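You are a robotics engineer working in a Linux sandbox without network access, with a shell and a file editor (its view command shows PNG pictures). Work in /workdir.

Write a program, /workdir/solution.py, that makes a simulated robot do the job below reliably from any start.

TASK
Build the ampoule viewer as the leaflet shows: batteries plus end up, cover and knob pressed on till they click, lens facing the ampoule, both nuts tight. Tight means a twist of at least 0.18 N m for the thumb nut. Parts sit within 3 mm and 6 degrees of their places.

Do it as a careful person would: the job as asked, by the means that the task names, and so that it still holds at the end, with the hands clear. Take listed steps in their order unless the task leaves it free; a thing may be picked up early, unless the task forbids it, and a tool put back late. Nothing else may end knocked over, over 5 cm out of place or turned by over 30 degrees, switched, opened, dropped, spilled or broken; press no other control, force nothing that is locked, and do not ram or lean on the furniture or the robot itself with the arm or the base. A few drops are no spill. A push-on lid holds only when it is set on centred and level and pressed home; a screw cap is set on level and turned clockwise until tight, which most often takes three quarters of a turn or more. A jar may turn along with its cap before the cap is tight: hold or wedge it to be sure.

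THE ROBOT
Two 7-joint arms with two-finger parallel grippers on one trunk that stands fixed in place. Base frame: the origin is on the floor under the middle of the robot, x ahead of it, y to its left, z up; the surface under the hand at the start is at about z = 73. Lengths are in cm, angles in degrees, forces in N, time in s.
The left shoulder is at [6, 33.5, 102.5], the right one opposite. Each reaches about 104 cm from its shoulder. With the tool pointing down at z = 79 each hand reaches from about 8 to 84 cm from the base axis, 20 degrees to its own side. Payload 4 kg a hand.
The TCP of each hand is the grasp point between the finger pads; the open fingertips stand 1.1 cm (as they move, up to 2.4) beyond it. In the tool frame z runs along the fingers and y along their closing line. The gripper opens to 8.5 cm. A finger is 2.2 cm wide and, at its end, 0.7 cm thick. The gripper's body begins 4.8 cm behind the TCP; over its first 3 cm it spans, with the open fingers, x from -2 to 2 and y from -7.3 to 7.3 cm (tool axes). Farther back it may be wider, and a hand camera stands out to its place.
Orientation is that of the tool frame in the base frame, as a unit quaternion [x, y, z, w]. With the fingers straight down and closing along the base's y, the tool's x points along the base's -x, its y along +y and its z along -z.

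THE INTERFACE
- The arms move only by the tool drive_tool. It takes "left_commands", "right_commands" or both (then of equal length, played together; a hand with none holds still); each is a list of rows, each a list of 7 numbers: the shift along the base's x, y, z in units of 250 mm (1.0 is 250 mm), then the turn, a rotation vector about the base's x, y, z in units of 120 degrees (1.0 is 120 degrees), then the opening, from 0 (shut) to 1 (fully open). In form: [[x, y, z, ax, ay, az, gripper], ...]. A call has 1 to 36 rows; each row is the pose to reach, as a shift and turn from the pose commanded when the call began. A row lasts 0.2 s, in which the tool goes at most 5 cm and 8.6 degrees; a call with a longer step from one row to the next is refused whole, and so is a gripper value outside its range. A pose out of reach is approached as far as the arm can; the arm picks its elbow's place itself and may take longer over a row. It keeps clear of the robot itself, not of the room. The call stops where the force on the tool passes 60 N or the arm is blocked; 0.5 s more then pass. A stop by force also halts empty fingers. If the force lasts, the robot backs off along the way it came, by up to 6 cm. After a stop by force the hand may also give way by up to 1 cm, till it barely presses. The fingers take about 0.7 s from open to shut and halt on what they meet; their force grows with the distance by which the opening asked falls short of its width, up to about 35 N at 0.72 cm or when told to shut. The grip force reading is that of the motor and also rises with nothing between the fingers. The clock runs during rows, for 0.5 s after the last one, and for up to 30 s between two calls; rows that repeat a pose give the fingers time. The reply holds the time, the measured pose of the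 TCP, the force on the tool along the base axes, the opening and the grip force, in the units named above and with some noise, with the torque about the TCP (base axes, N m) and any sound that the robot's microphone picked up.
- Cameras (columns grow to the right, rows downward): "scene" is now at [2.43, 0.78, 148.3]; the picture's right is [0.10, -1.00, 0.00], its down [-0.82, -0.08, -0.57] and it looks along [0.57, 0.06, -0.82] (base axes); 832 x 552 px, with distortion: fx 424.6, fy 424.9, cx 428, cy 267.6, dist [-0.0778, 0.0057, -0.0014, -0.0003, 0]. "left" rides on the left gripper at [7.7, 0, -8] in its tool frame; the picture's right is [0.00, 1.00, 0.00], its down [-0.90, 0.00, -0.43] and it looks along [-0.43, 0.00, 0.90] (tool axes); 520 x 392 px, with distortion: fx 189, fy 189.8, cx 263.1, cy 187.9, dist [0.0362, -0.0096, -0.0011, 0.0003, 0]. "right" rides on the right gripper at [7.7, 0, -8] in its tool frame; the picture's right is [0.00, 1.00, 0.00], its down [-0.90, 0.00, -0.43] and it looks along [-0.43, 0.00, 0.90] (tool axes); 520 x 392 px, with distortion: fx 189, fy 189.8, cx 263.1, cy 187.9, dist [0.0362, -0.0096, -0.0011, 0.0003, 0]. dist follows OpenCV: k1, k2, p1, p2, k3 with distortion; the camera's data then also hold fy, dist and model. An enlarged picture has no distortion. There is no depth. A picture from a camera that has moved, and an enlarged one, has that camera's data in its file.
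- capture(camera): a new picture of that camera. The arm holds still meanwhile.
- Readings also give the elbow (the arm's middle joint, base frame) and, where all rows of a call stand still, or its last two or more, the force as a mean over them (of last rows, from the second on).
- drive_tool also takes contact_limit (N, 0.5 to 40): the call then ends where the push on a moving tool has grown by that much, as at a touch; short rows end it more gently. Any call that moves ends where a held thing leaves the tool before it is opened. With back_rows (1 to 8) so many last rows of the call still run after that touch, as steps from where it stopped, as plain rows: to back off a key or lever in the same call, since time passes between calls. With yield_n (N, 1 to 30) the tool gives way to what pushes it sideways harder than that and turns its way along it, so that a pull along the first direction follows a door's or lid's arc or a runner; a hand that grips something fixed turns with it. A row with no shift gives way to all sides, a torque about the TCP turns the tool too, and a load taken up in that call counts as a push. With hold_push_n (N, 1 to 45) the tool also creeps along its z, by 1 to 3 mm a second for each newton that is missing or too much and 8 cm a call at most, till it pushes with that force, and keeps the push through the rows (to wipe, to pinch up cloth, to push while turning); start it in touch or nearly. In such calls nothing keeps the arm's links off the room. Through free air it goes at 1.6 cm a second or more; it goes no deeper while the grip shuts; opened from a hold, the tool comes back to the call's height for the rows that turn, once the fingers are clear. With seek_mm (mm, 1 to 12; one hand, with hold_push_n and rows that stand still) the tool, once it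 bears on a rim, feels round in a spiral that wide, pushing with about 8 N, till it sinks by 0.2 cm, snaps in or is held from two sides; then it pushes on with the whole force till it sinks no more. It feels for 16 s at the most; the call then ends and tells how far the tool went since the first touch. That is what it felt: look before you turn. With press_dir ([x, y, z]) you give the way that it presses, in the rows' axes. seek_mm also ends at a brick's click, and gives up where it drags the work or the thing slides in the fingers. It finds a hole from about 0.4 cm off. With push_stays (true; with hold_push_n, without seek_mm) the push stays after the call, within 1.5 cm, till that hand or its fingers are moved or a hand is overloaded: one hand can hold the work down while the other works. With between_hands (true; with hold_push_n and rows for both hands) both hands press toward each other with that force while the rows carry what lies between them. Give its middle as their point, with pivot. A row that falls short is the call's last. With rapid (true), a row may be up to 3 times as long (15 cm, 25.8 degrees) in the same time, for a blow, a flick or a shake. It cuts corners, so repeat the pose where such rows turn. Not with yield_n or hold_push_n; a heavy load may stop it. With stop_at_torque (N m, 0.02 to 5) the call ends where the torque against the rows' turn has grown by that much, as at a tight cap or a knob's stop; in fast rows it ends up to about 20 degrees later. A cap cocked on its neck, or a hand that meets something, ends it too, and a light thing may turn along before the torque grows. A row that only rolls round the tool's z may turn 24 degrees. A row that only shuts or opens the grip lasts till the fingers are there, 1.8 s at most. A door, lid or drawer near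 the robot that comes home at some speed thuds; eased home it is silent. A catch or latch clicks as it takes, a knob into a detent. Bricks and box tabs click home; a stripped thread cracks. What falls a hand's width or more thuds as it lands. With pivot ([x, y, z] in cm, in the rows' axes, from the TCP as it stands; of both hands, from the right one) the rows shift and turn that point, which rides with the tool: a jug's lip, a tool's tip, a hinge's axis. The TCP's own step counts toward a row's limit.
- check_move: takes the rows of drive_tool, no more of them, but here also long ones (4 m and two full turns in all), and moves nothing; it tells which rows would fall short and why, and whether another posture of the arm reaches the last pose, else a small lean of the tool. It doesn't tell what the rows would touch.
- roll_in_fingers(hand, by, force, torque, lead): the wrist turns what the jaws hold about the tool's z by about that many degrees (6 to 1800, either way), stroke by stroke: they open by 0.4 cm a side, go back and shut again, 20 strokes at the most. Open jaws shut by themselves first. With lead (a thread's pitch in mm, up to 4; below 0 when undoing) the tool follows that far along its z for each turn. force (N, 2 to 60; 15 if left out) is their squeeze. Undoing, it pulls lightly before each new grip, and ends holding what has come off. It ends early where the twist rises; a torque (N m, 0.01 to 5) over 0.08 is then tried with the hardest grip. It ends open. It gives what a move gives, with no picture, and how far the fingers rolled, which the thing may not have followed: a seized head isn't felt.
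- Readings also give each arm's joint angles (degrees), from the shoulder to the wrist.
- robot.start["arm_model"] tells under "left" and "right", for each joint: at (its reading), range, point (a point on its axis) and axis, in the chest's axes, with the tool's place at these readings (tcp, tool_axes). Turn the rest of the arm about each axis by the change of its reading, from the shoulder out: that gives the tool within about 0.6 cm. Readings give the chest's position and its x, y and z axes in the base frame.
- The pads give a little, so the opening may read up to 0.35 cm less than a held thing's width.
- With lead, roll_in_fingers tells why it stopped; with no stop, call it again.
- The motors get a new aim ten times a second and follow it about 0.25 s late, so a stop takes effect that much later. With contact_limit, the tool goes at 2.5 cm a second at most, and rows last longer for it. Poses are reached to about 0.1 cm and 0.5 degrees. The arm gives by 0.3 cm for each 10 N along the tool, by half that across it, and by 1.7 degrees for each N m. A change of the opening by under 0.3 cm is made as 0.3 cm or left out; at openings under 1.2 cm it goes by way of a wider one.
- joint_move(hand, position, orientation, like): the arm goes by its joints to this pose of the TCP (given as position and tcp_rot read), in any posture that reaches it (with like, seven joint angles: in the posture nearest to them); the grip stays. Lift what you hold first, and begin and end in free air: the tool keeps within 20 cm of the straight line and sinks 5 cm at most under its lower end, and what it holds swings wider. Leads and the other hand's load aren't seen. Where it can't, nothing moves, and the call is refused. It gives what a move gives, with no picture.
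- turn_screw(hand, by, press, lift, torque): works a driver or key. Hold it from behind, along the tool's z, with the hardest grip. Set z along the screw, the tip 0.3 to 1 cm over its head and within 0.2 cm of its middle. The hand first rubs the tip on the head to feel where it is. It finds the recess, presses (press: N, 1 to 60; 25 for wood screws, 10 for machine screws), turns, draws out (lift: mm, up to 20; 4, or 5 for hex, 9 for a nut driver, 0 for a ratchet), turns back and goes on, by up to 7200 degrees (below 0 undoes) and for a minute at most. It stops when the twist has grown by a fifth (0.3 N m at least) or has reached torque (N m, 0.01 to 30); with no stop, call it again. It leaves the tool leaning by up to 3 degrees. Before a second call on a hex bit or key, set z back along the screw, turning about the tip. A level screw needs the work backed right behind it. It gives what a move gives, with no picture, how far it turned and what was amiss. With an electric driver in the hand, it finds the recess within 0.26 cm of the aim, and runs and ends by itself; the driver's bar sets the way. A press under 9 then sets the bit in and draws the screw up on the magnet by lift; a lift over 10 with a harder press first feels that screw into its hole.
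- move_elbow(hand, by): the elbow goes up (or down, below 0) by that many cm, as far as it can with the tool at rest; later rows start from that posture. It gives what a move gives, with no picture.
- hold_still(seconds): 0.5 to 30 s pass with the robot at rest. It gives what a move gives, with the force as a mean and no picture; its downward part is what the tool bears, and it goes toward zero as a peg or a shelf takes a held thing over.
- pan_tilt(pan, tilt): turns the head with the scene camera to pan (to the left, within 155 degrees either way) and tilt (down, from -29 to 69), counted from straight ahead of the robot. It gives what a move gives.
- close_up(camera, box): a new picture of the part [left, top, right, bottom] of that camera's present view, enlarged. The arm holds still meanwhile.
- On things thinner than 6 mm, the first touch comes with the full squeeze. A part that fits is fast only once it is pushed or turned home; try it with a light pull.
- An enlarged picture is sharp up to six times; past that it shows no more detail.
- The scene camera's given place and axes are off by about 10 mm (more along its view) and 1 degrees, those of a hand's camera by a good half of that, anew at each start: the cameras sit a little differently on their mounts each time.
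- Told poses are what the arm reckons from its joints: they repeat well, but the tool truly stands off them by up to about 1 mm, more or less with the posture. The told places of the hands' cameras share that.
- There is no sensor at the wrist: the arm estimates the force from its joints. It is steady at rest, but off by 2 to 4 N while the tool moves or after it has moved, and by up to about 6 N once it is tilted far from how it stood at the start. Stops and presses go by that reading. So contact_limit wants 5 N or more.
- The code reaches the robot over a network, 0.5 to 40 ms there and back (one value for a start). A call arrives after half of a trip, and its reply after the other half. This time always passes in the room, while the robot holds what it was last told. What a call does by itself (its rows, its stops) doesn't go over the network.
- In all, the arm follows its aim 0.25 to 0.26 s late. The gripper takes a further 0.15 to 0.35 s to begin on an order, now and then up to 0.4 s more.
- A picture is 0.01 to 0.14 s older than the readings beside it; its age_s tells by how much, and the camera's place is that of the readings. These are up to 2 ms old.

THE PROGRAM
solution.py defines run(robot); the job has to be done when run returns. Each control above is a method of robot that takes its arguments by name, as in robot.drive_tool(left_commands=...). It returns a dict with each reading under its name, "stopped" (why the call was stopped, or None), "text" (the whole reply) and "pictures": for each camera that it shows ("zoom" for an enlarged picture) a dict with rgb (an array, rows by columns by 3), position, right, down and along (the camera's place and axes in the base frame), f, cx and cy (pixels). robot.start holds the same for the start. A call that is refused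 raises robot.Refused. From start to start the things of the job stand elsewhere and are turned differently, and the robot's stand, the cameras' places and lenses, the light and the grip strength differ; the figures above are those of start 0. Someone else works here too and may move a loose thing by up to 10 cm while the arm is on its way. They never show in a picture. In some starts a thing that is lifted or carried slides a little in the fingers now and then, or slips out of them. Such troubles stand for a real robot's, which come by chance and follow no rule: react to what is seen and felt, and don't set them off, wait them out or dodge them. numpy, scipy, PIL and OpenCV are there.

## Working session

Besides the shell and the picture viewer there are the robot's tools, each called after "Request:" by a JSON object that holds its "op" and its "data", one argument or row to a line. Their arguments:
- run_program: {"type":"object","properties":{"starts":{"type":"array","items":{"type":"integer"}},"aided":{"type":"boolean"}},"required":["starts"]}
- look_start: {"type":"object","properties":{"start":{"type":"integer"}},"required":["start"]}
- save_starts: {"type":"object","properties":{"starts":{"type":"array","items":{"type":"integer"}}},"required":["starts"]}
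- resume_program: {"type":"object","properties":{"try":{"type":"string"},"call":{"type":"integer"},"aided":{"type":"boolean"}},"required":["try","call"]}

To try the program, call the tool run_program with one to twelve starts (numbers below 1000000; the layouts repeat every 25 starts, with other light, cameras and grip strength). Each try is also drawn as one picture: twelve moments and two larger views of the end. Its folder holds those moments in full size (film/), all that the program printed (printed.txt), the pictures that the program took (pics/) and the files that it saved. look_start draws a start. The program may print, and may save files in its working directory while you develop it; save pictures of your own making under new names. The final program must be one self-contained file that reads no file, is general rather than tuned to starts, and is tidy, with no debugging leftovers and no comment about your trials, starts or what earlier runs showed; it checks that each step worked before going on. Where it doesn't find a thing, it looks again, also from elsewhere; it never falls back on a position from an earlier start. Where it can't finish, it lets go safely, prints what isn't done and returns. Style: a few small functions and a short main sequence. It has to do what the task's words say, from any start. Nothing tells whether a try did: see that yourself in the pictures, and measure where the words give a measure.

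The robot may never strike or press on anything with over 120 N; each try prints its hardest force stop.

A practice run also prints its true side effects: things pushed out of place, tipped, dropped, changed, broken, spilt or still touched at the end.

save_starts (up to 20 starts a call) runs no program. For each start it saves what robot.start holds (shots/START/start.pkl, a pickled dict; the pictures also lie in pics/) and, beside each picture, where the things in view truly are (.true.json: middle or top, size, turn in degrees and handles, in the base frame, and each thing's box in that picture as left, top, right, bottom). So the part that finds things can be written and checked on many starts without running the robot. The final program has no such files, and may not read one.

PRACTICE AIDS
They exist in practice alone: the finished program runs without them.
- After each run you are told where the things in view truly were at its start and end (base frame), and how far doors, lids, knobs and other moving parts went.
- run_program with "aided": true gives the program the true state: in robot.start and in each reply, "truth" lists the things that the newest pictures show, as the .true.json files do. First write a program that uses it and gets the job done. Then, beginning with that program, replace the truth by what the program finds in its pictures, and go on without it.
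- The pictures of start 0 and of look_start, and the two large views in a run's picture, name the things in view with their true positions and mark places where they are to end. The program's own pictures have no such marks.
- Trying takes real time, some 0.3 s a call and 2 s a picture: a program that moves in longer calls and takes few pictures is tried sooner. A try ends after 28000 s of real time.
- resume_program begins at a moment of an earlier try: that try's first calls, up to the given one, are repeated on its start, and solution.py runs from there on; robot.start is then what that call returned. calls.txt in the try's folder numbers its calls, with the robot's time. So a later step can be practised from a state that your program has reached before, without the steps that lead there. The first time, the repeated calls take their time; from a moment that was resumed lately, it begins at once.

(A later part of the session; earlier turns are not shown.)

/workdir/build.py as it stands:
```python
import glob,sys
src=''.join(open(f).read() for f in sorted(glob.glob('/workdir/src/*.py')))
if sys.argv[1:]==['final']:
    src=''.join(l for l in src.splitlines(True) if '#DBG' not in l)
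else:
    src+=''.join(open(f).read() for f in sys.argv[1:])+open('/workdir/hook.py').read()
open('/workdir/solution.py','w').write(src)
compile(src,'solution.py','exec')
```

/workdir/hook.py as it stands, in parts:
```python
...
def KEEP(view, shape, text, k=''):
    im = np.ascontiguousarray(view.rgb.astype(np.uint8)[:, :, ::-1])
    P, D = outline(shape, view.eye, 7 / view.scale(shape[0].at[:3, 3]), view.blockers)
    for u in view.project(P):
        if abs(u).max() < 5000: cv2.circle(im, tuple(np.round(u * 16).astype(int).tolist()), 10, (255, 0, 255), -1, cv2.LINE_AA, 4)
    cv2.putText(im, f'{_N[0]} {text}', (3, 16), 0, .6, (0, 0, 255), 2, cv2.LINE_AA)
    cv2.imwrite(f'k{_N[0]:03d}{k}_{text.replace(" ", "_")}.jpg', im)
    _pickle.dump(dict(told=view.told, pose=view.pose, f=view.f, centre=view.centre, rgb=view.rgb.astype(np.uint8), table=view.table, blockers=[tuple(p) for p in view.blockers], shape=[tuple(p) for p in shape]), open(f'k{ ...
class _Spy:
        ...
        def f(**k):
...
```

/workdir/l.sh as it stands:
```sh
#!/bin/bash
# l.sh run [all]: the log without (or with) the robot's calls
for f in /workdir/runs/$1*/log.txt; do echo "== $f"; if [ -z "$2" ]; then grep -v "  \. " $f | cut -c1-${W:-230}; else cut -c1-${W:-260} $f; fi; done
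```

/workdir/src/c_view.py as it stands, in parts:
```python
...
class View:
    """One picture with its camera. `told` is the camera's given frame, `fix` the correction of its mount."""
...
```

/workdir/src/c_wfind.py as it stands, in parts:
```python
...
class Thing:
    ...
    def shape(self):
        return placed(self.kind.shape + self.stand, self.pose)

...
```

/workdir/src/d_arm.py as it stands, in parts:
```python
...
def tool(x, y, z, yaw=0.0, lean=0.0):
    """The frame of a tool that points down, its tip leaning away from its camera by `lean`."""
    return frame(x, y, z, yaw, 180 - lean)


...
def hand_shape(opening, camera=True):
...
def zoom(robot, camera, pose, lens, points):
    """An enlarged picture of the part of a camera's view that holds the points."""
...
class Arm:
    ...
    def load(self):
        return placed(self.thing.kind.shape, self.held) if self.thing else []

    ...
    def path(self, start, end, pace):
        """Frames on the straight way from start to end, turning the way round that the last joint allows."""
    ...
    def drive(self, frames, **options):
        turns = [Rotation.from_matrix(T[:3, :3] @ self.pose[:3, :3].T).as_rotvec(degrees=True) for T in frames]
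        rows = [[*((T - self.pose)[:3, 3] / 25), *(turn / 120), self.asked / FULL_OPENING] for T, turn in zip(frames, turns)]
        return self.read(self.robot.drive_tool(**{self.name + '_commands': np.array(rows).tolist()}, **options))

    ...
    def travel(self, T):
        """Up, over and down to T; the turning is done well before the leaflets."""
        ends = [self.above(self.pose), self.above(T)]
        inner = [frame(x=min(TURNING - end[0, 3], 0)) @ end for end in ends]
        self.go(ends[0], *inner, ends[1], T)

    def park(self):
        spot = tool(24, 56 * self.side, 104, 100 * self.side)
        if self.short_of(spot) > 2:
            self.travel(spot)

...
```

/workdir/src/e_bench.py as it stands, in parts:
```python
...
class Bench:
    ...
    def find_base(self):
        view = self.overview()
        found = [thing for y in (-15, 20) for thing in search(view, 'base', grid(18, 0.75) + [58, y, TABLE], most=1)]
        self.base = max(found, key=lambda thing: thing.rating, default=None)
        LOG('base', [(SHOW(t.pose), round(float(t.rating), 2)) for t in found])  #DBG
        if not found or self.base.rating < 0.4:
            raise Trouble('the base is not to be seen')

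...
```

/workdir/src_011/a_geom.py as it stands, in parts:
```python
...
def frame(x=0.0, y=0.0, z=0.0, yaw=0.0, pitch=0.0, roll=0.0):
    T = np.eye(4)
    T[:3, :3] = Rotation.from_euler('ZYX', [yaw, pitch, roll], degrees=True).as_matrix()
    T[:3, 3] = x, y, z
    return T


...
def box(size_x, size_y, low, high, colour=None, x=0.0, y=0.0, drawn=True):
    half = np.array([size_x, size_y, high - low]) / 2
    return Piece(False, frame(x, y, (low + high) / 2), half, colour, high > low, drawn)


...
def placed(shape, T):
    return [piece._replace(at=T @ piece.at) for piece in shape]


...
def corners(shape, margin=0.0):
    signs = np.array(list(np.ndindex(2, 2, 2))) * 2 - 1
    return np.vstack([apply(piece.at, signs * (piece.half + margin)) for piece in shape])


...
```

```bash
cd /workdir; W=400 ./l.sh 013_start27 all | tail -22; for s in 1 4 9; do W=200 ./l.sh 013_start$s | grep -E "==|calib|scene|TROUBLE|stopped|stuck|SLID|pressed|real time|Error|File|sweep"; done
```

```text
[3] base [('(63.44 2.78 74.60 | -69.8 -0.0 -0.0)', 0.18), ('(57.91 8.08 74.60 | 0.4 0.0 -0.0)', 0.83)]
[4] scene fits [0.35, 0.87, 0.87, 0.87, 0.87, 0.87, 0.37]
[5]   . drive l  16r t 13.3 [56.87, 16.52, 95.63] F [-2.0, -0.6, -0.3] w 8.52 0.0 j7 110.3 
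[7]   . drive l  5r t 15.1 [56.92, 6.82, 95.61] F [-0.3, -1.4, -1.7] w 8.52 0.0 j7 100.1 
[8]   . drive l  2r t 15.8 [56.92, 6.81, 95.69] F [-0.1, -2.2, -1.7] w 8.52 0.0 j7 100.2 
[8]  "solution.py", line 1249, in run
    _run(_Spy(robot))
    ~~~~^^^^^^^^^^^^^
  File "solution.py", line 1193, in run
    bench.calibrate()
    ~~~~~~~~~~~~~~~^^
  File "solution.py", line 778, in calibrate
    arm.travel(arm.leaned(self.base.pose @ frame(-3, y * arm.side, 21, yaw * arm.side) @ tool(2, 0, 0)))
    ~~~~~~~~~~^^^^^^^^^^^^^^^^^^^^^^^^^^^^^^^^^^^^^^^^^^^^^^^^^^^^^^^^^^^^^^^^^^^^^^^^^^^^^^^^^^^^^^^^^^
  File "solution.py", line 707, in travel
    self.go(ends[0], *inner, ends[1], T)
    ~~~~~~~^^^^^^^^^^^^^^^^^^^^^^^^^^^^^
  File "solution.py", line 687, in go
    raise Trouble(f'the {self.name} arm was held up on its way')
<run_path>.Trouble: the left arm was held up on its way

[8] real time 18.847 cpu 2.785
== /workdir/runs/013_start1/log.txt
[4] scene fits [0.3, 0.79, 0.79, 0.79, 0.79, 0.79, 0.31]
[12] calib left (-0.55 -0.00 -0.56 | 0.3 -0.6 -0.1) (58.82 2.61 74.59 | -0.1 0.0 0.0) [0.73, 0.74, 0.8, 0.78]
[21] calib right (-0.49 0.30 0.05 | -0.2 0.3 0.2) (58.83 2.79 74.59 | 0.2 -0.0 0.1) [0.72, 0.68, 0.72, 0.81]
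[21] scene fix (0.58 -0.24 -0.87 | 0.9 -0.9 -0.5)
[44] stopped post (0.03 -0.01 0.01 | -0.1 -0.1 0.1)
[62] stopped post (-0.03 -0.00 -0.01 | 0.0 -0.0 0.2)
[80] stopped post (0.01 -0.09 0.04 | 0.1 -0.0 -0.1)
[99] stopped black panel (0.06 -0.05 0.04 | -0.1 -0.0 0.3)
[119] stopped white panel (0.04 0.08 0.03 | -0.2 -0.0 0.1)
[145] stopped battery (-0.03 -0.02 -0.07 | -0.1 0.3 0.0)
[154] TROUBLE the fingers missed the battery
[178] stopped battery (0.04 -0.01 -0.11 | 0.2 0.1 0.4)
[190] hold knob firm (-0.05 0.03 0.08 | 0.0 -1.0 -0.4) slid (-0.45 0.02 0.31 | -0.0 4.8 -0.8) [0.81 0.9 ] SLID
[196] stopped knob (0.22 -0.00 -0.12 | 0.1 -0.5 0.1)
[197] pressed 16 False 78.006
[198] pressed 26 True 77.116
[218] stopped cover (0.07 -0.02 -0.05 | -0.0 0.4 -0.3)
[219] pressed 16 True 80.343
[237] stopped stalk (0.08 0.06 -0.08 | 0.1 -0.4 -0.2)
[253] stopped cup (0.06 0.09 0.46 | 0.4 -0.3 0.1)
[261] stopped cup (0.01 -0.01 0.44 | -0.1 -0.0 0.1)
[270] stopped cup (0.12 0.05 0.40 | -0.1 -0.2 0.3)
[278] stopped cup (0.08 0.07 0.44 | -0.0 0.2 0.3)
[287] stopped cup (0.16 0.04 0.35 | 0.1 -0.7 0.5)
[295] stopped cup (0.06 0.04 0.37 | 0.4 -0.3 -0.0)
[303] stopped cup (0.05 0.02 0.45 | -0.1 0.1 0.4)
[311] stopped cup (-0.12 -0.05 0.43 | 0.2 0.3 0.1)
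[320] stopped cup (0.09 0.11 0.39 | -0.4 -0.4 0.4)
[329] stopped cup (-0.13 0.10 0.40 | 0.2 -0.2 0.5)
[337] stopped cup (-0.02 0.05 0.65 | 0.2 0.1 0.1)
[345] stopped cup (0.03 0.02 0.60 | -0.4 -0.1 -0.1)
[354] stopped cup (-0.01 0.20 0.37 | 0.2 -0.3 0.1)
[362] stopped cup (-0.23 0.06 0.40 | -0.3 0.4 0.1)
[371] stopped cup (0.23 0.05 0.32 | -0.0 -0.4 0.4)
[372] TROUBLE the cup does not go home
[380] stopped cup (-0.04 0.00 -0.07 | 0.3 0.2 0.0)
[403] stopped cup (-0.00 0.01 0.55 | -0.3 0.4 0.5)
[411] stopped cup (0.03 0.03 0.44 | -0.3 -0.2 -0.1)
[420] stopped cup (0.03 0.06 0.43 | -0.1 -0.1 0.8)
[428] stopped cup (0.04 0.01 0.46 | -0.1 0.1 -0.0)
[436] stopped cup (0.06 0.06 0.47 | 0.3 0.0 0.2)
[444] stopped cup (-0.01 0.09 0.46 | -0.1 -0.0 0.5)
[452] stopped cup (0.07 0.07 0.42 | -0.1 -0.2 0.2)
[460] stopped cup (-0.06 0.01 0.46 | -0.5 0.1 0.5)
[469] stopped cup (0.03 0.10 0.38 | -0.1 -0.3 0.8)
[477] stopped cup (0.02 -0.04 0.65 | -0.1 -0.1 -0.3)
[486] stopped cup (0.09 -0.03 0.42 | -0.0 -0.2 0.4)
[495] stopped cup (0.10 -0.08 0.42 | 0.4 -0.2 -0.2)
[503] stopped cup (0.07 0.18 0.45 | 0.3 -0.3 0.1)
[511] stopped cup (-0.06 0.05 0.47 | -0.3 0.1 -0.5)
[519] stopped cup (-0.05 -0.01 0.58 | 0.2 0.2 0.1)
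[520] TROUBLE the cup does not go home
[528] stopped cup (-0.09 0.06 -0.00 | 0.1 0.1 -0.0)
[552] stopped cup (-0.03 0.07 0.43 | 0.1 -0.2 0.3)
[561] stopped cup (-0.03 -0.06 0.30 | -0.0 -0.4 0.4)
[570] stopped cup (0.00 0.11 0.30 | -0.1 -0.3 0.2)
[579] stopped cup (0.05 0.06 0.32 | -0.1 -0.2 -0.1)
[588] stopped cup (0.10 0.07 0.26 | -0.3 -0.5 0.3)
[597] stopped cup (0.01 0.04 0.31 | -0.1 0.0 0.3)
[606] stopped cup (0.06 0.03 -0.02 | 0.1 -0.6 0.0)
[624] stopped ampoule (0.00 0.03 0.01 | -0.1 -0.1 0.2)
[641] stopped lens (0.00 0.05 -0.00 | -0.4 -0.1 0.0)
[661] stopped bar (0.00 0.09 0.01 | -0.0 -0.0 -0.1)
[681] stopped nut (-0.04 0.07 -0.10 | -0.3 -0.2 -0.2)
[697] stopped nut (0.13 0.14 -0.11 | 0.3 -0.1 0.5)
[709] TROUBLE the fingers met something at the nut
[722] TROUBLE the fingers met something at the nut
[735] TROUBLE the fingers met something at the nut
[748] TROUBLE the fingers met something at the nut
[759] real time 2054.178 cpu 191.717
== /workdir/runs/013_start4/log.txt
[4] scene fits [0.5, 0.51, 0.49, 0.49, 0.49, 0.25, 0.36]
[12] calib left (-0.29 -0.00 0.29 | 0.7 0.1 -0.0) (58.83 2.62 74.61 | -0.0 0.1 0.1) [0.68, 0.7, 0.8, 0.78]
[21] calib right (0.27 0.06 0.30 | -0.2 1.2 0.0) (58.92 2.56 74.62 | 0.2 -0.0 0.1) [0.72, 0.67, 0.73, 0.81]
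[21] scene fix (3.53 -0.18 2.04 | 0.4 -2.0 -1.3)
[44] stopped post (0.00 -0.05 -0.06 | 0.1 -0.1 -0.1)
[62] stopped post (0.04 -0.03 -0.07 | 0.4 -0.2 -0.2)
[80] stopped post (-0.02 -0.01 -0.04 | 0.0 0.2 0.1)
[99] stopped black panel (-0.07 -0.06 0.03 | -0.2 0.1 -0.3)
[119] stopped white panel (-0.05 -0.01 0.01 | -0.1 -0.1 0.1)
[145] stopped battery (-0.02 -0.03 -0.08 | -0.2 0.3 0.1)
[154] TROUBLE the left arm was held up on its way
[180] stopped battery (-0.00 -0.04 -0.07 | 0.0 0.3 0.1)
[197] stopped knob (0.02 -0.04 -0.09 | 0.1 -0.1 -0.3)
[198] pressed 16 True 77.736
[217] stopped cover (-0.08 0.01 -0.06 | -0.4 -0.5 -0.3)
[218] pressed 16 True 80.38
[235] stopped stalk (0.07 0.03 0.01 | -0.1 -0.0 0.4)
[252] stopped cup (0.10 0.06 0.38 | -0.1 -0.8 0.8)
[261] stopped cup (0.11 -0.02 0.45 | 0.0 0.2 -0.2)
[269] stopped cup (0.07 0.14 0.38 | -0.1 -0.5 0.2)
[277] stopped cup (0.00 0.06 0.37 | -0.1 0.1 -0.1)
[286] stopped cup (0.13 0.03 0.35 | 0.3 -0.8 0.4)
[294] stopped cup (0.07 0.04 0.35 | 0.3 -0.4 0.5)
[303] stopped cup (0.08 0.04 0.33 | 0.4 -0.6 0.3)
[312] stopped cup (0.01 -0.05 0.24 | -0.1 -0.4 0.3)
[320] stopped cup (0.16 0.13 0.38 | -0.2 -0.3 -0.1)
[329] stopped cup (-0.01 0.14 0.35 | 0.4 -0.1 0.3)
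[337] stopped cup (0.19 -0.08 0.33 | -0.1 -0.5 -0.1)
[346] stopped cup (0.09 -0.14 0.31 | 0.4 -0.2 -0.1)
[355] stopped cup (0.09 0.23 0.26 | 0.5 -0.7 0.6)
[363] stopped cup (-0.09 0.00 0.27 | -0.2 -0.4 0.1)
[371] stopped cup (0.02 0.10 0.65 | -0.2 0.3 -0.1)
[372] TROUBLE the cup does not go home
[380] stopped cup (-0.01 -0.04 -0.01 | 0.5 0.2 0.3)
[403] stopped cup (0.08 0.06 0.39 | -0.2 -0.0 0.0)
[412] stopped cup (0.08 -0.01 0.33 | -0.3 -0.7 0.1)
[421] stopped cup (0.04 0.07 0.33 | -0.3 -0.7 0.5)
[429] stopped cup (0.02 0.07 0.35 | 0.1 -0.2 0.5)
[438] stopped cup (0.13 0.08 0.34 | -0.2 -0.4 0.2)
[446] stopped cup (0.03 0.03 0.36 | 0.1 0.1 0.0)
[455] stopped cup (0.06 0.04 0.37 | 0.0 0.0 0.5)
[463] stopped cup (-0.00 -0.06 0.35 | -0.3 0.2 0.0)
[472] stopped cup (0.20 0.15 0.34 | -0.3 -0.7 0.4)
[481] stopped cup (-0.01 0.16 0.34 | 0.2 -0.1 0.5)
[489] stopped cup (-0.04 0.06 0.69 | 0.3 0.1 0.2)
[498] stopped cup (0.09 -0.14 0.36 | -0.2 -0.2 -0.3)
[507] stopped cup (0.07 0.21 0.31 | 0.4 -0.4 0.4)
[515] stopped cup (-0.07 0.02 0.33 | 0.3 -0.4 0.2)
[523] stopped cup (0.01 0.06 0.68 | 0.3 0.1 0.1)
[524] TROUBLE the cup does not go home
[532] stopped cup (-0.00 0.04 -0.04 | 0.1 0.3 0.3)
[556] stopped cup (0.06 0.05 0.29 | -0.3 -0.7 0.5)
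[565] stopped cup (0.05 -0.00 0.32 | -0.3 -0.1 0.2)
[574] stopped cup (0.07 0.11 0.24 | 0.1 -0.6 0.9)
[583] stopped cup (0.02 0.09 0.29 | -0.2 -0.0 0.2)
[592] stopped cup (0.15 0.05 0.22 | -0.3 -0.6 0.8)
[601] stopped cup (0.08 0.02 0.22 | -0.2 -0.8 0.5)
[610] stopped cup (0.05 0.07 0.25 | -0.2 -0.3 0.4)
[618] stopped cup (0.01 -0.08 0.30 | -0.2 -0.2 -0.1)
[627] stopped cup (0.17 0.14 0.21 | 0.3 -0.8 0.4)
[645] stopped ampoule (0.13 -0.00 0.05 | -0.1 0.0 -0.1)
[662] stopped lens (0.01 0.01 -0.01 | 0.2 -0.1 -0.2)
[682] stopped bar (0.05 0.07 -0.00 | -0.1 -0.1 0.2)
[699] stopped nut (0.11 0.10 -0.09 | -0.2 -0.2 -0.1)
[721] stopped nut (0.03 -0.08 -0.08 | -0.1 -0.2 -0.1)
[731] real time 2249.913 cpu 155.886
== /workdir/runs/013_start9/log.txt
[5] scene fits [0.32, 0.84, 0.84, 0.84, 0.84, 0.41, 0.41]
[13] calib left (0.34 -0.28 1.05 | 0.5 0.7 -0.6) (58.77 12.43 74.64 | 0.1 0.1 -0.0) [0.71, 0.75, 0.79, 0.84]
[22] calib right (-0.11 0.74 -0.72 | -0.2 -0.2 0.0) (58.75 12.44 74.77 | 0.2 0.1 0.0) [0.76, 0.71, 0.76, 0.84]
[22] scene fix (0.91 -0.32 0.11 | -0.2 0.3 -0.5)
[45] stopped post (0.00 -0.02 0.18 | 0.1 -0.1 -0.1)
[50] TROUBLE the post is not where it was seen
[74] stopped post (0.02 0.01 -0.04 | 0.0 0.2 -0.1)
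[79] TROUBLE the post is not where it was seen
[97] sweep post 69.751 12.442 []
[100] sweep post 69.751 -19.558 []
[103] sweep post 69.751 44.442 []
[105] sweep post 39.751 12.442 [('(39.75 23.37 73.80 | 78.3 0.0 0.0)', 0.71)]
[120] stopped post (-0.01 -0.03 -0.08 | 0.1 -0.0 -0.1)
[139] stopped black panel (0.10 -0.16 0.09 | -0.0 -0.1 -0.3)
[158] stopped white panel (-0.11 -0.06 -0.01 | -0.0 0.5 0.1)
[177] hold battery firm (0.10 -0.01 0.01 | -0.0 -0.3 0.2) slid (-0.08 -0.01 0.30 | 0.0 0.1 0.2) [0.66 0.8 ] SLID
[184] stopped battery (0.02 -0.04 -0.19 | 0.1 -0.0 -0.2)
[202] stopped battery (0.03 -0.01 -0.12 | -0.1 0.1 0.2)
[214] hold knob firm (-0.01 -0.02 -0.00 | -0.0 -0.6 0.0) slid (-0.35 -0.01 0.16 | 0.0 5.1 0.3) [0.77 0.88] SLID
[220] stopped knob (0.15 -0.01 -0.04 | -0.2 -0.2 -0.4)
[221] pressed 16 True 77.768
[239] stopped cover (-0.06 0.07 -0.09 | 0.2 0.2 0.1)
[240] pressed 16 True 80.426
[258] stopped stalk (0.07 -0.03 0.02 | 0.2 -0.1 -0.1)
[276] stopped cup (0.13 0.05 0.32 | -0.4 -0.4 0.2)
[285] stopped cup (0.15 -0.00 0.27 | -0.1 -0.4 0.4)
[294] stopped cup (0.09 0.07 0.20 | -0.1 -0.5 0.1)
[312] stopped ampoule (0.06 0.02 -0.27 | 0.0 -0.3 0.2)
[330] stopped lens (-0.00 -0.05 -0.08 | 0.2 -0.1 -0.2)
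[349] stopped bar (-0.03 0.07 -0.07 | -0.2 0.1 0.2)
[366] stopped nut (0.14 0.06 -0.09 | 0.1 -0.2 0.1)
[388] stopped nut (0.00 -0.04 -0.20 | 0.2 0.3 0.1)
[398] real time 1603.144 cpu 169.651
```

```bash
cd /workdir; L() { W=${4:-240} ./l.sh $1 all | awk -F'[][]' -v a=$2 -v b=$3 '($2>=a && $2<=b)'; }; L 013_start1 148 156; echo; L 013_start4 148 156; echo; L 013_start1 250 254;  echo; L 013_start1 704 711; echo; L 013_start9 47 51;  L 013_start9 76 80; cat runs/013_start27/calls.txt | tail -3
```

```text
[148] SEATED battery (-0.07 0.02 -0.02 | 0.0 -0.2 -0.0) rate 0.608 0.791 1.0
[148] plan battery left cost 6.389 w 2.58 (73.60 38.23 78.99 | -75.0 0.0 -180.0) (49.80 10.05 80.79 | -89.8 0.1 -180.0)
[149]   . drive r  27r t 304.5 [23.93, -56.18, 104.11] F [-0.9, 2.5, -0.9] w 3.57 0.0 j7 132.3 
[150]   . drive l  23r t 309.6 [73.59, 38.09, 84.88] F [1.1, -1.7, 2.2] w 4.07 0.0 j7 84.2 
[151] inspect battery (73.60 38.23 73.00 | 0.0 -0.0 0.0) -> (73.60 38.03 72.98 | -0.0 0.0 0.0) 0.705 [0.7, 0.64]
[152]   . drive l  4r t 311.4 [73.58, 37.91, 82.48] F [-0.3, -0.9, 0.0] w 4.07 0.1 j7 84.8 
[153]   . drive l {'contact_limit': 8} 8r t 313.4 [73.58, 37.95, 78.89] F [-0.7, -0.2, 1.3] w 4.07 0.1 j7 85.8 
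[154]   . drive l  4r t 315.1 [73.58, 37.96, 78.9] F [-0.8, 0.1, 1.3] w 1.68 0.0 j7 85.8 
[154] gripped battery -0.9 0.0 (0.06 0.00 -0.02 | -0.3 -0.2 0.1)
[154] TROUBLE the fingers missed the battery
[156]   . drive l  24r t 320.5 [23.94, 55.9, 103.92] F [1.0, -1.0, 0.3] w 1.68 0.0 j7 130.8 

[148] SEATED battery (-0.13 0.03 -0.04 | 0.0 -0.4 -0.3) rate 0.497 0.634 1.0
[148] plan battery left cost 6.424 w 2.58 (56.67 20.86 78.99 | -105.0 0.0 180.0) (49.89 9.81 80.83 | -89.8 0.1 -180.0)
[149]   . drive l  13r t 303.1 [56.58, 20.89, 84.93] F [-1.2, -0.7, 1.1] w 4.03 0.2 j7 92.8 
[150] inspect battery (56.67 20.86 73.00 | 0.0 0.0 0.0) -> (56.49 20.86 72.98 | -0.0 0.0 0.0) 0.649 [0.65, 0.58]
[151]   . drive l  4r t 304.8 [56.42, 20.84, 82.45] F [0.2, -1.3, 1.6] w 4.03 0.0 j7 92.1 
[152]   . drive l {'contact_limit': 8} 8r t 306.9 [56.43, 20.89, 78.86] F [-0.1, -1.5, 0.3] w 4.03 0.1 j7 92.1 
[153]   . drive l  4r t 308.8 [56.43, 20.89, 78.87] F [0.2, -1.6, 0.7] w 2.55 32.8 j7 92.1 
[153] gripped battery -0.03 32.8 (0.02 0.01 -0.04 | -0.1 0.1 0.3)
[154]   . drive l  5r t 310.1 [56.49, 20.91, 81.96] F [-1.1, -0.9, -0.6] w 1.64 0.0 j7 91.9 stopped in row 5 (left hand): the held thing left the tool; the commanded pose is now the measured one
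[154] TROUBLE the left arm was held up on its way
[156]   . drive l  4r t 311.8 [56.49, 20.91, 81.94] F [-1.1, -0.9, -0.7] w 2.65 0.2 j7 91.9 

[250]   . drive r  6r t 499.8 [53.59, 2.48, 80.21] F [0.5, 0.5, -0.1] w 3.19 28.3 j7 109.9 
[250]   aim error (0.02 -0.08 2.20 | -0.0 0.0 -0.0)
[251]   . drive r  3r t 500.9 [53.64, 2.58, 79.47] F [-3.1, 2.1, -0.3] w 3.19 27.9 j7 109.7 
[251]   aim error (0.04 0.03 1.46 | -0.0 0.0 -0.0)
[252]   . drive r  2r t 501.8 [53.58, 2.59, 78.98] F [-1.5, -0.2, -0.4] w 3.19 28.1 j7 109.5 
[252]   aim error (-0.02 0.02 0.97 | -0.0 0.0 -0.0)
[253]   . drive r {'contact_limit': 8} 7r t 504.0 [53.65, 2.63, 78.47] F [-0.4, 1.7, -0.8] w 3.19 27.7 j7 109.5 stopped in row 7 (right hand): the force on the tool changed by as much as was asked; the commanded pose now lies on the row's l
[253] stopped cup (0.06 0.09 0.46 | 0.4 -0.3 0.1)
[254]   . drive r  3r t 505.1 [53.56, 2.55, 80.09] F [-0.8, 0.8, -1.2] w 3.19 28.4 j7 110.0 

[704] SEATED nut (0.08 0.07 -0.08 | -0.0 0.0 -0.0) rate 0.755 0.932 1.0
[704] plan nut right cost 1.15 w 2.52 (64.70 -12.89 75.75 | -15.0 0.0 180.0) (58.87 -8.24 90.32 | 105.2 -0.1 180.0)
[705]   . drive l  17r t 1352.2 [24.02, 55.95, 103.9] F [-0.3, -2.3, 0.7] w 4.81 0.0 j7 131.9 
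[706]   . drive r  23r t 1357.3 [64.62, -12.99, 81.79] F [0.1, 1.0, -1.7] w 4.03 0.1 j7 -28.0 
[707] inspect nut (64.70 -12.89 73.00 | 0.0 0.0 0.0) -> (64.64 -12.95 72.99 | -0.0 0.0 0.0) 0.975 [0.98, 0.89, 0.13]
[708]   . drive r  4r t 1359.0 [64.64, -13.03, 79.33] F [-0.2, 1.0, -0.9] w 4.03 0.0 j7 -26.9 
[709]   . drive r {'contact_limit': 8} 8r t 1360.3 [64.68, -13.05, 78.75] F [0.6, 0.9, 0.7] w 4.03 0.0 j7 -26.6 stopped in row 4 (right hand): the force on the tool changed by as much as was asked; the commanded pose now lies on the row's l
[709] TROUBLE the fingers met something at the nut
[711]   . drive r  24r t 1365.7 [23.92, -56.13, 104.04] F [0.5, 2.4, -1.1] w 4.03 0.1 j7 132.0 

[47]   . drive l  5r t 109.9 [58.74, 1.6, 89.8] F [0.0, -0.1, -3.3] w 3.05 0.0 j7 73.5 
[48] SEATED post (0.03 -0.01 -0.06 | -1.8 0.1 0.1) rate 0.524 0.639 1.0
[48] plan post left cost 1.227 w 1.98 (39.87 23.43 84.83 | -82.5 -0.0 -180.0) (58.76 12.44 85.40 | -89.8 0.0 179.9)
[49]   . drive l  14r t 113.4 [35.97, 22.98, 90.76] F [-0.2, 1.0, -0.9] w 3.43 0.2 j7 78.1 
[50] inspect post (39.87 23.43 73.80 | 97.5 0.0 -0.0) -> (39.12 24.42 73.80 | 118.7 0.0 -0.0) 0.273 [0.24, 0.27, 0.2]
[50] TROUBLE the post is not where it was seen
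[76]   . drive l  5r t 175.8 [58.69, 12.46, 89.65] F [-0.7, 0.3, -2.3] w 3.05 0.2 j7 82.8 
[77] SEATED post (-0.02 0.05 -0.03 | -1.2 0.0 0.1) rate 0.499 0.625 1.0
[77] plan post left cost 2.39 w 1.98 (68.15 15.38 84.83 | -75.5 -0.0 -180.0) (58.73 23.44 85.41 | -89.8 0.0 179.9)
[78]   . drive l  7r t 177.9 [64.35, 14.42, 90.77] F [-0.4, 0.3, -1.4] w 3.43 0.0 j7 71.9 
[79] inspect post (68.15 15.38 73.80 | 104.5 0.0 -0.0) -> (67.99 17.99 73.80 | -3.3 -0.0 0.0) 0.259 [0.05, 0.18, 0.26]
[79] TROUBLE the post is not where it was seen
6 13.3 s close_up
7 15.1 s drive_tool
8 15.8 s drive_tool
```

```bash
cd /workdir; W=2000 ./l.sh 013_start1 | grep -E "^\[1[0-9][0-9]\] survey|^\[7[0-2][0-9]\] survey" | sed 's/; vial[^;]*//g' | cut -c1-600;  W=2000 ./l.sh 013_start4 | grep -E "^\[1[0-9][0-9]\] survey" | sed 's/; vial[^;]*//g'| cut -c1-600; W=2000 ./l.sh 013_start9 | grep -E "^\[[0-9][0-9]\] survey" | sed 's/; vial[^;]*//g'| cut -c1-700; ls runs/013_start1/pics | grep -v zoom | tr '\n' ' '; cat > m.py <<'EOF'
import sys,glob,cv2,numpy as np,os
# usage: m.py cols scale run:pattern ...   montage of kept overlays (kNNN) or pictures (pNNN)
cols=int(sys.argv[1]);sc=float(sys.argv[2]);fs=[]
for a in sys.argv[3:]:
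    r,ps=a.split(':');d=glob.glob('/workdir/runs/'+r)[0]
    for p in ps.split(','):
        fs+=sorted(glob.glob(f'{d}/pics/{p[1:]}*.png') if p[0]=='p' else glob.glob(f'{d}/film/{p[1:]}*') if p[0]=='f' else glob.glob(f'{d}/{p}*.jpg'))
ims=[cv2.resize(cv2.imread(f),(int(520*sc),int(392*sc)),interpolation=cv2.INTER_AREA) for f in fs];h,w=ims[0].shape[:2]
M=np.zeros((h*((len(ims)+cols-1)//cols),w*cols,3),np.uint8)
for k,i in enumerate(ims): M[k//cols*h:k//cols*h+h,k%cols*w:k%cols*w+w]=i
if os.path.exists('/workdir/m1.png'): os.remove('/workdir/m1.png')
cv2.imwrite('/workdir/m1.png',M);print([f.split('/')[-1] for f in fs])
EOF
```

```text
[130] survey cover 33.3,1.1,73.0 86 r98; knob 50.4,-22.0,73.0 0 r96; nut 77.5,-24.5,73.0 0 r85; lens 62.6,-29.5,73.0 99 r83; nut 64.7,-12.9,73.0 0 r83; cup 68.2,-18.3,73.0 0 r82; bar 66.7,30.5,73.0 -89 r80; battery 73.6,38.2,73.0 0 r75; block 40.4,-24.3,73.0 82 r72; stalk 63.3,-17.6,73.0 0 r71; ampoule 39.7,-30.3,73.4 0 r65; battery 37.7,24.2,73.0 0 r63
[163] survey cover 33.3,1.1,73.0 86 r98; knob 50.4,-22.0,73.0 0 r94; nut 77.5,-24.5,73.0 0 r84; nut 64.7,-12.9,73.0 0 r82; lens 62.6,-29.5,73.0 99 r82; cup 68.2,-18.3,73.0 0 r81; bar 66.7,30.5,73.0 -89 r79; block 40.4,-24.3,73.0 82 r72; battery 72.9,31.6,73.0 0 r67; stalk 63.3,-17.6,73.0 0 r67; ampoule 39.7,-30.3,73.4 0 r65
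[718] survey vial 50.3,-41.4,73.0 0 r83; nut 64.7,-12.9,73.0 0 r78; block 40.5,-24.3,73.0 82 r69
[130] survey knob 36.1,0.9,73.0 0 r94; cover 68.2,-15.0,73.0 73 r92; nut 38.9,-5.7,73.0 0 r90; cup 54.7,-34.5,73.0 0 r85; lens 65.4,-33.5,73.0 1 r84; nut 60.4,-17.4,73.0 0 r78; battery 75.9,32.2,73.0 0 r75; block 42.4,-19.1,73.0 100 r73; bar 64.5,31.0,73.0 -90 r71; battery 56.7,20.9,73.0 0 r71; stalk 46.2,-36.3,73.0 0 r64; ampoule 43.6,-25.0,73.4 0 r63
[165] survey knob 36.1,0.9,73.0 0 r94; cover 68.2,-15.0,73.0 73 r92; nut 38.9,-5.7,73.0 0 r90; lens 65.4,-33.5,73.0 1 r85; cup 54.8,-34.5,73.0 0 r84; nut 60.5,-17.4,73.0 0 r78; bar 64.5,31.0,73.0 -90 r73; block 42.4,-19.1,73.0 100 r73; battery 56.2,21.1,73.0 0 r67; stalk 46.2,-36.3,73.0 0 r65; ampoule 43.6,-25.0,73.4 0 r63
[30] survey cover 66.1,-20.3,73.0 -6 r98; knob 70.4,-14.0,73.0 0 r97; nut 36.7,-5.3,73.0 0 r92; cup 62.7,-11.5,73.0 0 r91; bar 67.4,41.5,73.0 -79 r90; lens 63.1,-3.1,73.0 144 r84; black panel 67.2,21.1,73.8 87 r81; white panel 66.6,7.8,73.8 87 r75; battery 47.6,43.4,73.0 0 r75; block 49.8,-15.6,73.0 72 r75; battery 44.5,49.0,73.0 0 r71; post 40.9,29.0,73.8 79 r69; ampoule 48.1,-21.4,73.4 0 r64; post 38.8,17.9,73.8 94 r63; nut 69.3,-2.8,73.0 0 r61; stalk 43.9,25.7,73.0 0 r60; post 39.9,23.4,73.8 97 r56
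[59] survey knob 70.4,-14.0,73.0 0 r98; cover 66.1,-20.3,73.0 -6 r97; nut 36.7,-5.3,73.0 0 r92; cup 62.7,-11.5,73.0 0 r92; bar 67.4,41.5,73.0 -79 r89; lens 63.1,-3.1,73.0 144 r87; black panel 67.2,21.1,73.8 87 r82; white panel 66.6,7.8,73.8 87 r77; block 49.8,-15.6,73.0 72 r75; battery 47.6,43.4,73.0 0 r75; battery 44.5,49.0,73.0 0 r71; ampoule 48.1,-21.4,73.4 0 r65; post 38.8,17.9,73.8 94 r64; nut 69.3,-2.8,73.0 0 r63; stalk 43.9,25.6,73.0 0 r60; post 68.2,15.4,73.8 104 r35
[88] survey knob 70.4,-14.0,73.0 0 r98; cover 66.1,-20.3,73.0 -6 r97; nut 36.7,-5.3,73.0 0 r92; cup 62.7,-11.5,73.0 0 r92; bar 67.4,41.5,73.0 -79 r89; lens 63.1,-3.1,73.0 144 r86; black panel 67.2,21.1,73.8 87 r82; white panel 66.6,7.8,73.8 87 r76; battery 47.7,43.4,73.0 0 r76; block 49.8,-15.6,73.0 72 r76; battery 44.5,49.0,73.0 0 r71; ampoule 48.1,-21.4,73.4 0 r66; nut 69.3,-2.8,73.0 0 r62; stalk 43.9,25.7,73.0 0 r59
[95] survey cover 66.1,-20.3,73.0 -6 r98; knob 70.4,-14.0,73.0 0 r97; nut 36.7,-5.3,73.0 0 r92; cup 62.7,-11.5,73.0 0 r92; bar 67.4,41.5,73.0 -79 r89; lens 63.1,-3.1,73.0 144 r85; black panel 67.2,21.1,73.8 87 r82; white panel 66.6,7.8,73.8 87 r77; battery 47.6,43.4,73.0 0 r75; block 49.8,-15.6,73.0 72 r75; battery 44.5,49.0,73.0 0 r70; ampoule 48.2,-21.5,73.4 0 r66; nut 69.3,-2.8,73.0 0 r62; stalk 43.9,25.7,73.0 0 r59
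000_left.json 000_left.png 000_right.json 000_right.png 000_scene.json 000_scene.png 004_scene.json 004_scene.png 030_scene.json 030_scene.png 150_scene.json 150_scene.png 184_left.json 184_left.png 186_scene.json 186_scene.png 414_right.json 414_right.png 426_scene.json 426_scene.png 567_right.json 567_right.png 579_scene.json 579_scene.png 717_scene.json 717_scene.png 764_right.json 764_right.png 766_scene.json 766_scene.png 777_right.json 777_right.png 779_scene.json 779_scene.png 790_right.json 790_right.png 792_scene.json 792_scene.png 803_right.json 803_right.png 805_scene.json 805_scene.png 812_scene.json 812_scene.png 
```

```bash
cd /workdir; python3 m.py 3 0.9 013_start1:k151,p184,p764 013_start9:k050,k079,k032 013_start1:k248,k249 013_start4:k150
```

```text
['k151_inspect_battery.jpg', '184_left.png', '764_right.png', 'k050_inspect_post.jpg', 'k079_inspect_post.jpg', 'k032_inspect_post.jpg', 'k248_hold_cup.jpg', 'k2490_seat_cup.jpg', 'k150_inspect_battery.jpg']
```

View /workdir/m1.png

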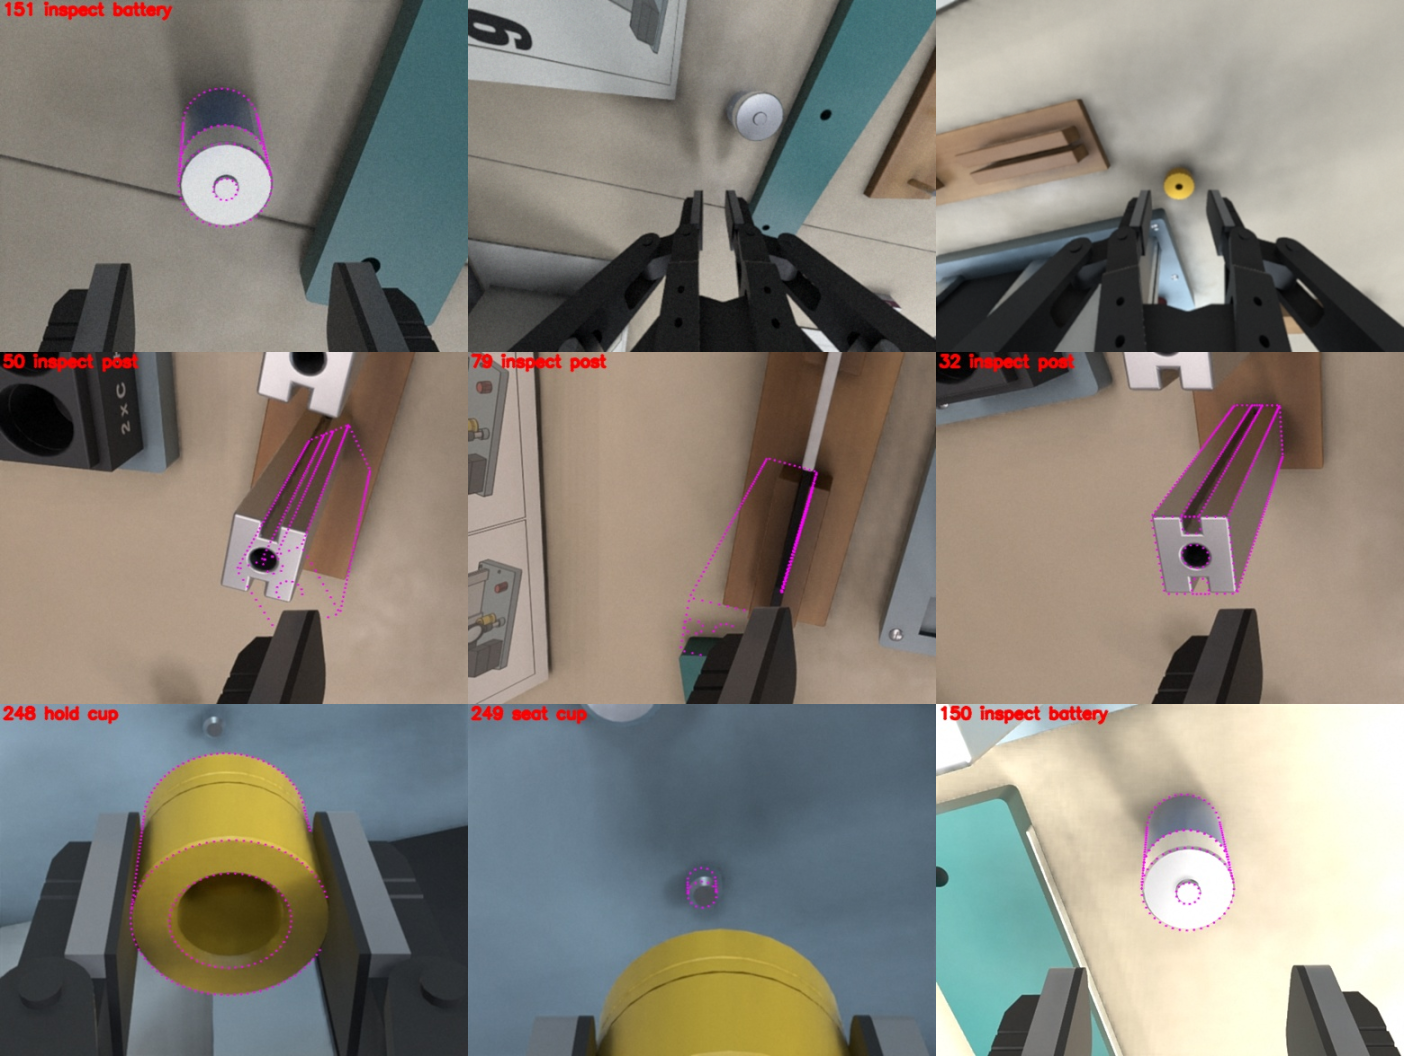

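```bash
cd /workdir; cat > x1.py <<'EOF'

def run(robot):
    bench = Bench(robot)
    bench.find_base()
    arm = bench.arms[0]
    arm.travel(tool(56.87, 16.52, 95.6, 15))
    T = tool(56.9, 2.08, 95.6, 15)
    fr = arm.path(arm.pose, T, 3.5)
    rows = [[*((F - arm.pose)[:3, 3] / 25), 0, 0, 0, 1] for F in fr]
    print(robot.check_move(left_commands=np.array(rows).tolist())['text'][-600:])
    print(arm.drive(fr)['text'])
    robot.capture(camera='scene')
    arm.park()
    arm = bench.arms[1]
    for yaw in (-90, -180):
        arm.asked = 4
        arm.travel(tool(36, -2, 100, 0) @ frame(yaw=-yaw) if 0 else frame(42, -2, 100, 0, -40) @ tool(0, 0, 0, yaw))
        v = View(zoom(robot._r, 'scene', View(bench.lens).pose, bench.lens, corners(placed([box(16,16,-22,3)], arm.pose))), table=bench.table)
        KEEP(v, placed(hand_shape(4), arm.pose), 'hand')
EOF
python3 build.py x1.py
```

```text
(no output)
```

Request:
{"op": "run_program", "data": {
  "starts": [27]
}}

```text
start 27: the program ran to its end; ended at 27 s after 12 calls; force stops 0; side effects: none; picture: runs/014_start27/film.png
truly, at the start (base frame, cm): grooved post middle [36.1, 38.1, 79.4], turned -62.0 degrees; grooved post middle [38.7, 33.1, 79.4], turned -62.0 degrees; grooved post middle [41.4, 28.2, 79.4], turned -62.0 degrees; black panel middle [67.2, 16.0, 79.1], turned -94.0 degrees; white panel middle [66.2, 2.8, 79.1], turned -94.0 degrees; lamp bar middle [73.7, 40.8, 73.8], turned -87.0 degrees; battery middle [74.3, 18.8, 75.5], turned 130.0 degrees; battery middle [52.3, 29.6, 75.5], turned 106.0 degrees; spinner cup middle [74.5, 13.0, 74.4], turned 112.0 degrees; lens stalk middle [56.0, -8.6, 75.0], turned 78.0 degrees; magnifying lens middle [75.0,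 1.2, 76.3], turned -91.0 degrees; test ampoule middle [53.8, -26.6, 77.1], turned -81.0 degrees; thumb nut middle [35.4, 9.8, 73.7], turned -71.0 degrees; thumb nut middle [32.0, -6.8, 73.7], turned -22.0 degrees; battery cover middle [70.6, -15.5, 74.4], turned -38.0 degrees; dimmer knob middle [45.1, -23.3, 73.9], turned -150.0 degrees
truly, at the end (base frame, cm): grooved post middle [36.1, 38.1, 79.4], turned -62.0 degrees; grooved post middle [38.7, 33.1, 79.4], turned -62.0 degrees; grooved post middle [41.4, 28.2, 79.4], turned -62.0 degrees; black panel middle [67.2, 16.0, 79.1], turned -94.0 degrees; white panel middle [66.2, 2.8, 79.1], turned -94.0 degrees; lamp bar middle [73.7, 40.8, 73.8], turned -87.0 degrees; battery middle [74.3, 18.8, 75.5], turned 130.0 degrees; battery middle [52.3, 29.6, 75.5], turned 106.0 degrees; spinner cup middle [74.5, 13.0, 74.4], turned 112.0 degrees; lens stalk middle [56.0, -8.6, 75.0], turned 78.0 degrees; magnifying lens middle [75.0, 1.2, 76.3], turned -91.0 degrees; test ampoule middle [53.8, -26.6, 77.1], turned -81.0 degrees; thumb nut middle [35.4, 9.8, 73.7], turned -71.0 degrees; thumb nut middle [32.0, -6.8, 73.7], turned -22.0 degrees; battery cover middle [70.6, -15.5, 74.4], turned -38.0 degrees; dimmer knob middle [45.1, -23.3, 73.9], turned -150.0 degrees
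left hand would fall short: row 4, 5 (row 4: joint 1 at its end (1 is at the shoulder); short by 2.0 cm and 0.0 degrees; another posture of the arm reaches the last pose)
time_s: 14.4
left_position: [56.93, 6.94, 95.59]
left_tcp_rot: [-0.13, 0.992, 0.0, 0.0]
left_wrist_force: [-1.3, -1.3, -0.2]
left_moment: [0.35, -0.25, -0.02]
left_width: 8.52
left_finger_force: 0.0
left_joint angles: [175.3, -62.3, 95.1, 67.2, 62.4, 96.2, 102.5]
left_elbow: [42.9, 34.81, 122.6]
left hand out of reach, approached as far as the arm can: row 4 (row 4: joint 1 at its end (1 is at the shoulder); short by 2.0 cm and 0.0 degrees)
right_position: [23.98, -56.02, 104.0]
right_tcp_rot: [0.767, 0.642, -0.002, 0.0]
right_wrist_force: [0.8, -1.0, 0.7]
right_moment: [0.22, 0.15, -0.11]
right_width: 8.52
right_finger_force: 0.0
right_joint angles: [-45.9, -1.2, 6.1, 109.0, 0.3, 72.1, 131.6]
right_elbow: [5.0, -32.8, 144.5]
left joints allow a turn about the tool's z of: [70.0, -270.0]
chest position: [-0.01, -0.0, 102.49]
chest axes: [[1.0, 0.0, 0.0], [0.0, 1.0, 0.0], [0.0, 0.0, 1.0]]
head pan, tilt: [21.2, 53.7]
```

```bash
cd /workdir; cat runs/014_start27/log.txt | cut -c1-200; python3 - <<'EOF'
import pickle,glob
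for s in range(12):
    try: d=pickle.load(open(f'shots/{s}/start.pkl','rb'))
    except Exception as e: print(s,e); continue
    print(s,d['left_position'],d['left_joint angles'],d['right_position'],d['right_joint angles'])
print([j['range'] for j in d['arm_model']['left']['joints']] if 'joints' in d['arm_model']['left'] else d['arm_model']['left'])
print(d.keys())
EOF
python3 m.py 2 1.3 014_start27:k0
```

```text
[1]   . drive l  15r t 3.6 [23.96, 56.04, 103.95] F [0.3, -0.1, 0.1] w 8.52 0.0 j7 81.8 
[2]   . drive r  15r t 7.1 [23.94, -56.03, 104.01] F [0.3, 0.5, -0.9] w 8.52 0.1 j7 131.7 
[3] base [('(63.44 2.78 74.60 | -69.8 -0.0 -0.0)', 0.18), ('(57.91 8.08 74.60 | 0.4 0.0 -0.0)', 0.83)]
[4]   . drive l  16r t 12.8 [56.93, 16.48, 95.64] F [0.5, -2.2, -1.3] w 8.52 0.0 j7 110.8 
[5]   . check l  5r t None None F None w None None j7 0 
[6]   . drive l  5r t 14.4 [56.93, 6.94, 95.59] F [-1.3, -1.3, -0.2] w 8.52 0.0 j7 102.5 
[8]   . drive l  19r t 18.8 [24.03, 56.03, 104.08] F [2.1, -3.6, -1.6] w 8.52 0.0 j7 64.8 
[9]   . drive r  18r t 23.5 [42.03, -1.98, 99.98] F [1.9, 2.1, 1.0] w 4.0 0.0 j7 56.3 
[10]   . drive r  14r t 26.9 [42.08, -1.98, 100.06] F [1.6, 0.2, 0.9] w 4.0 0.0 j7 -31.4 
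[10] real time 36.58 cpu 2.456
0 [49.64, 22.12, 106.2] [-3.6, 21.6, -26.1, 79.1, 9.4, 81.5, 157.6] [43.01, -16.2, 113.63] [-1.3, 15.7, -35.9, 74.6, 9.2, 92.5, 147.1]
1 [42.04, 18.6, 110.22] [-9.5, 13.9, -40.7, 83.7, 9.1, 85.7, 149.0] [48.91, -23.64, 105.46] [-25.4, 29.2, -61.3, 81.8, 25.5, 83.7, 144.4]
2 [44.57, 31.17, 103.61] [126.3, -39.3, 85.3, 96.9, 39.3, 87.6, 135.7] [45.33, -7.57, 110.89] [23.4, 22.3, -15.3, 67.8, 5.8, 90.5, 142.5]
3 [47.86, 25.74, 106.32] [-34.7, 36.3, -80.7, 82.8, 35.8, 90.3, 136.5] [43.97, -13.69, 110.33] [-1.7, 20.0, -42.4, 76.9, 13.4, 87.9, 140.6]
4 [47.99, 25.51, 104.98] [-7.3, 18.5, -24.1, 85.3, 7.7, 77.9, 162.6] [49.18, -23.07, 103.95] [-22.8, 29.1, -57.6, 83.2, 24.6, 81.0, 144.8]
5 [40.9, 21.1, 108.64] [-32.1, 18.6, -68.7, 89.1, 17.4, 84.2, 142.5] [51.18, -18.26, 104.35] [-9.3, 30.1, -46.5, 76.2, 21.5, 82.6, 144.0]
6 [44.21, 12.51, 111.51] [10.0, 18.6, -26.7, 73.4, 8.2, 89.9, 144.6] [39.41, -23.76, 110.97] [-44.2, 17.0, -78.0, 88.6, 16.5, 87.7, 146.1]
7 [41.54, 19.69, 112.41] [-26.4, 18.8, -66.1, 80.9, 17.0, 91.2, 141.9] [48.23, -24.93, 103.86] [-30.3, 31.2, -67.1, 85.6, 28.7, 82.2, 142.4]
8 [48.25, 25.0, 107.46] [-30.6, 30.8, -70.0, 80.3, 28.8, 88.4, 142.7] [50.05, -21.17, 104.41] [-18.2, 30.0, -55.3, 79.9, 24.4, 82.6, 143.6]
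9 [47.97, 40.47, 106.42] [13.6, 17.2, 33.0, 84.9, -9.4, 80.7, -160.3] [37.39, -4.45, 111.49] [41.6, 15.1, -0.7, 76.1, 0.2, 88.8, 137.7]
10 [46.2, 28.64, 107.71] [-39.6, 27.4, -72.1, 84.5, 26.1, 86.9, 148.0] [43.69, -14.47, 111.55] [-0.7, 18.4, -39.0, 75.8, 11.5, 89.7, 143.0]
11 [46.91, 27.41, 104.22] [-38.0, 33.0, -75.9, 88.1, 32.0, 84.0, 140.9] [44.8, -10.3, 108.49] [14.4, 20.8, -23.8, 75.6, 8.3, 85.4, 142.4]
{'at': [-38.01, 32.96, -75.9, 88.1, 32.02, 84.0, 140.91], 'range': [[-175.0, 175.0], [-126.0, 126.0], [-175.0, 175.0], [2.0, 145.0], [-175.0, 175.0], [-117.0, 117.0], [-175.0, 175.0]], 'point': [[6.0, 33.0, -12.84], [5.67, 33.42, 0.0], [14.29, 40.97, 17.65], [23.0, 47.58, 35.64], [38.78, 34.07, 33.79], [46.95, 27.42, 32.69], [46.93, 27.4, 15.94]], 'axis': [[0.0, 0.0, -1.0], [-0.6158, 0.7879, 0.0], [0.4287, 0.335, 0.839], [0.4911, 0.6931, -0.5277], [0.7721, -0.6268, -0.1047], [0.6302, 0.7764, -0.0004], [-0.0004, -0.0002, -1.0]], 'slides': [False, False, False, False, False, False, False], 'tcp': [46.93, 27.4, 1.74], 'tool_axes': [[-1.0, -0.0004, 0.0004], [-0.0004, 1.0, -0.0002], [-0.0004, -0.0002, -1.0]]}
dict_keys(['stopped', 'text', 'time_s', 'left_position', 'left_tcp_rot', 'left_wrist_force', 'left_moment', 'left_width', 'left_finger_force', 'left_joint angles', 'left_elbow', 'right_position', 'right_tcp_rot', 'right_wrist_force', 'right_moment', 'right_width', 'right_finger_force', 'right_joint angles', 'right_elbow', 'chest position', 'chest axes', 'head pan, tilt', 'pictures', 'arm_model'])
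['k009_hand.jpg', 'k010_hand.jpg']
```

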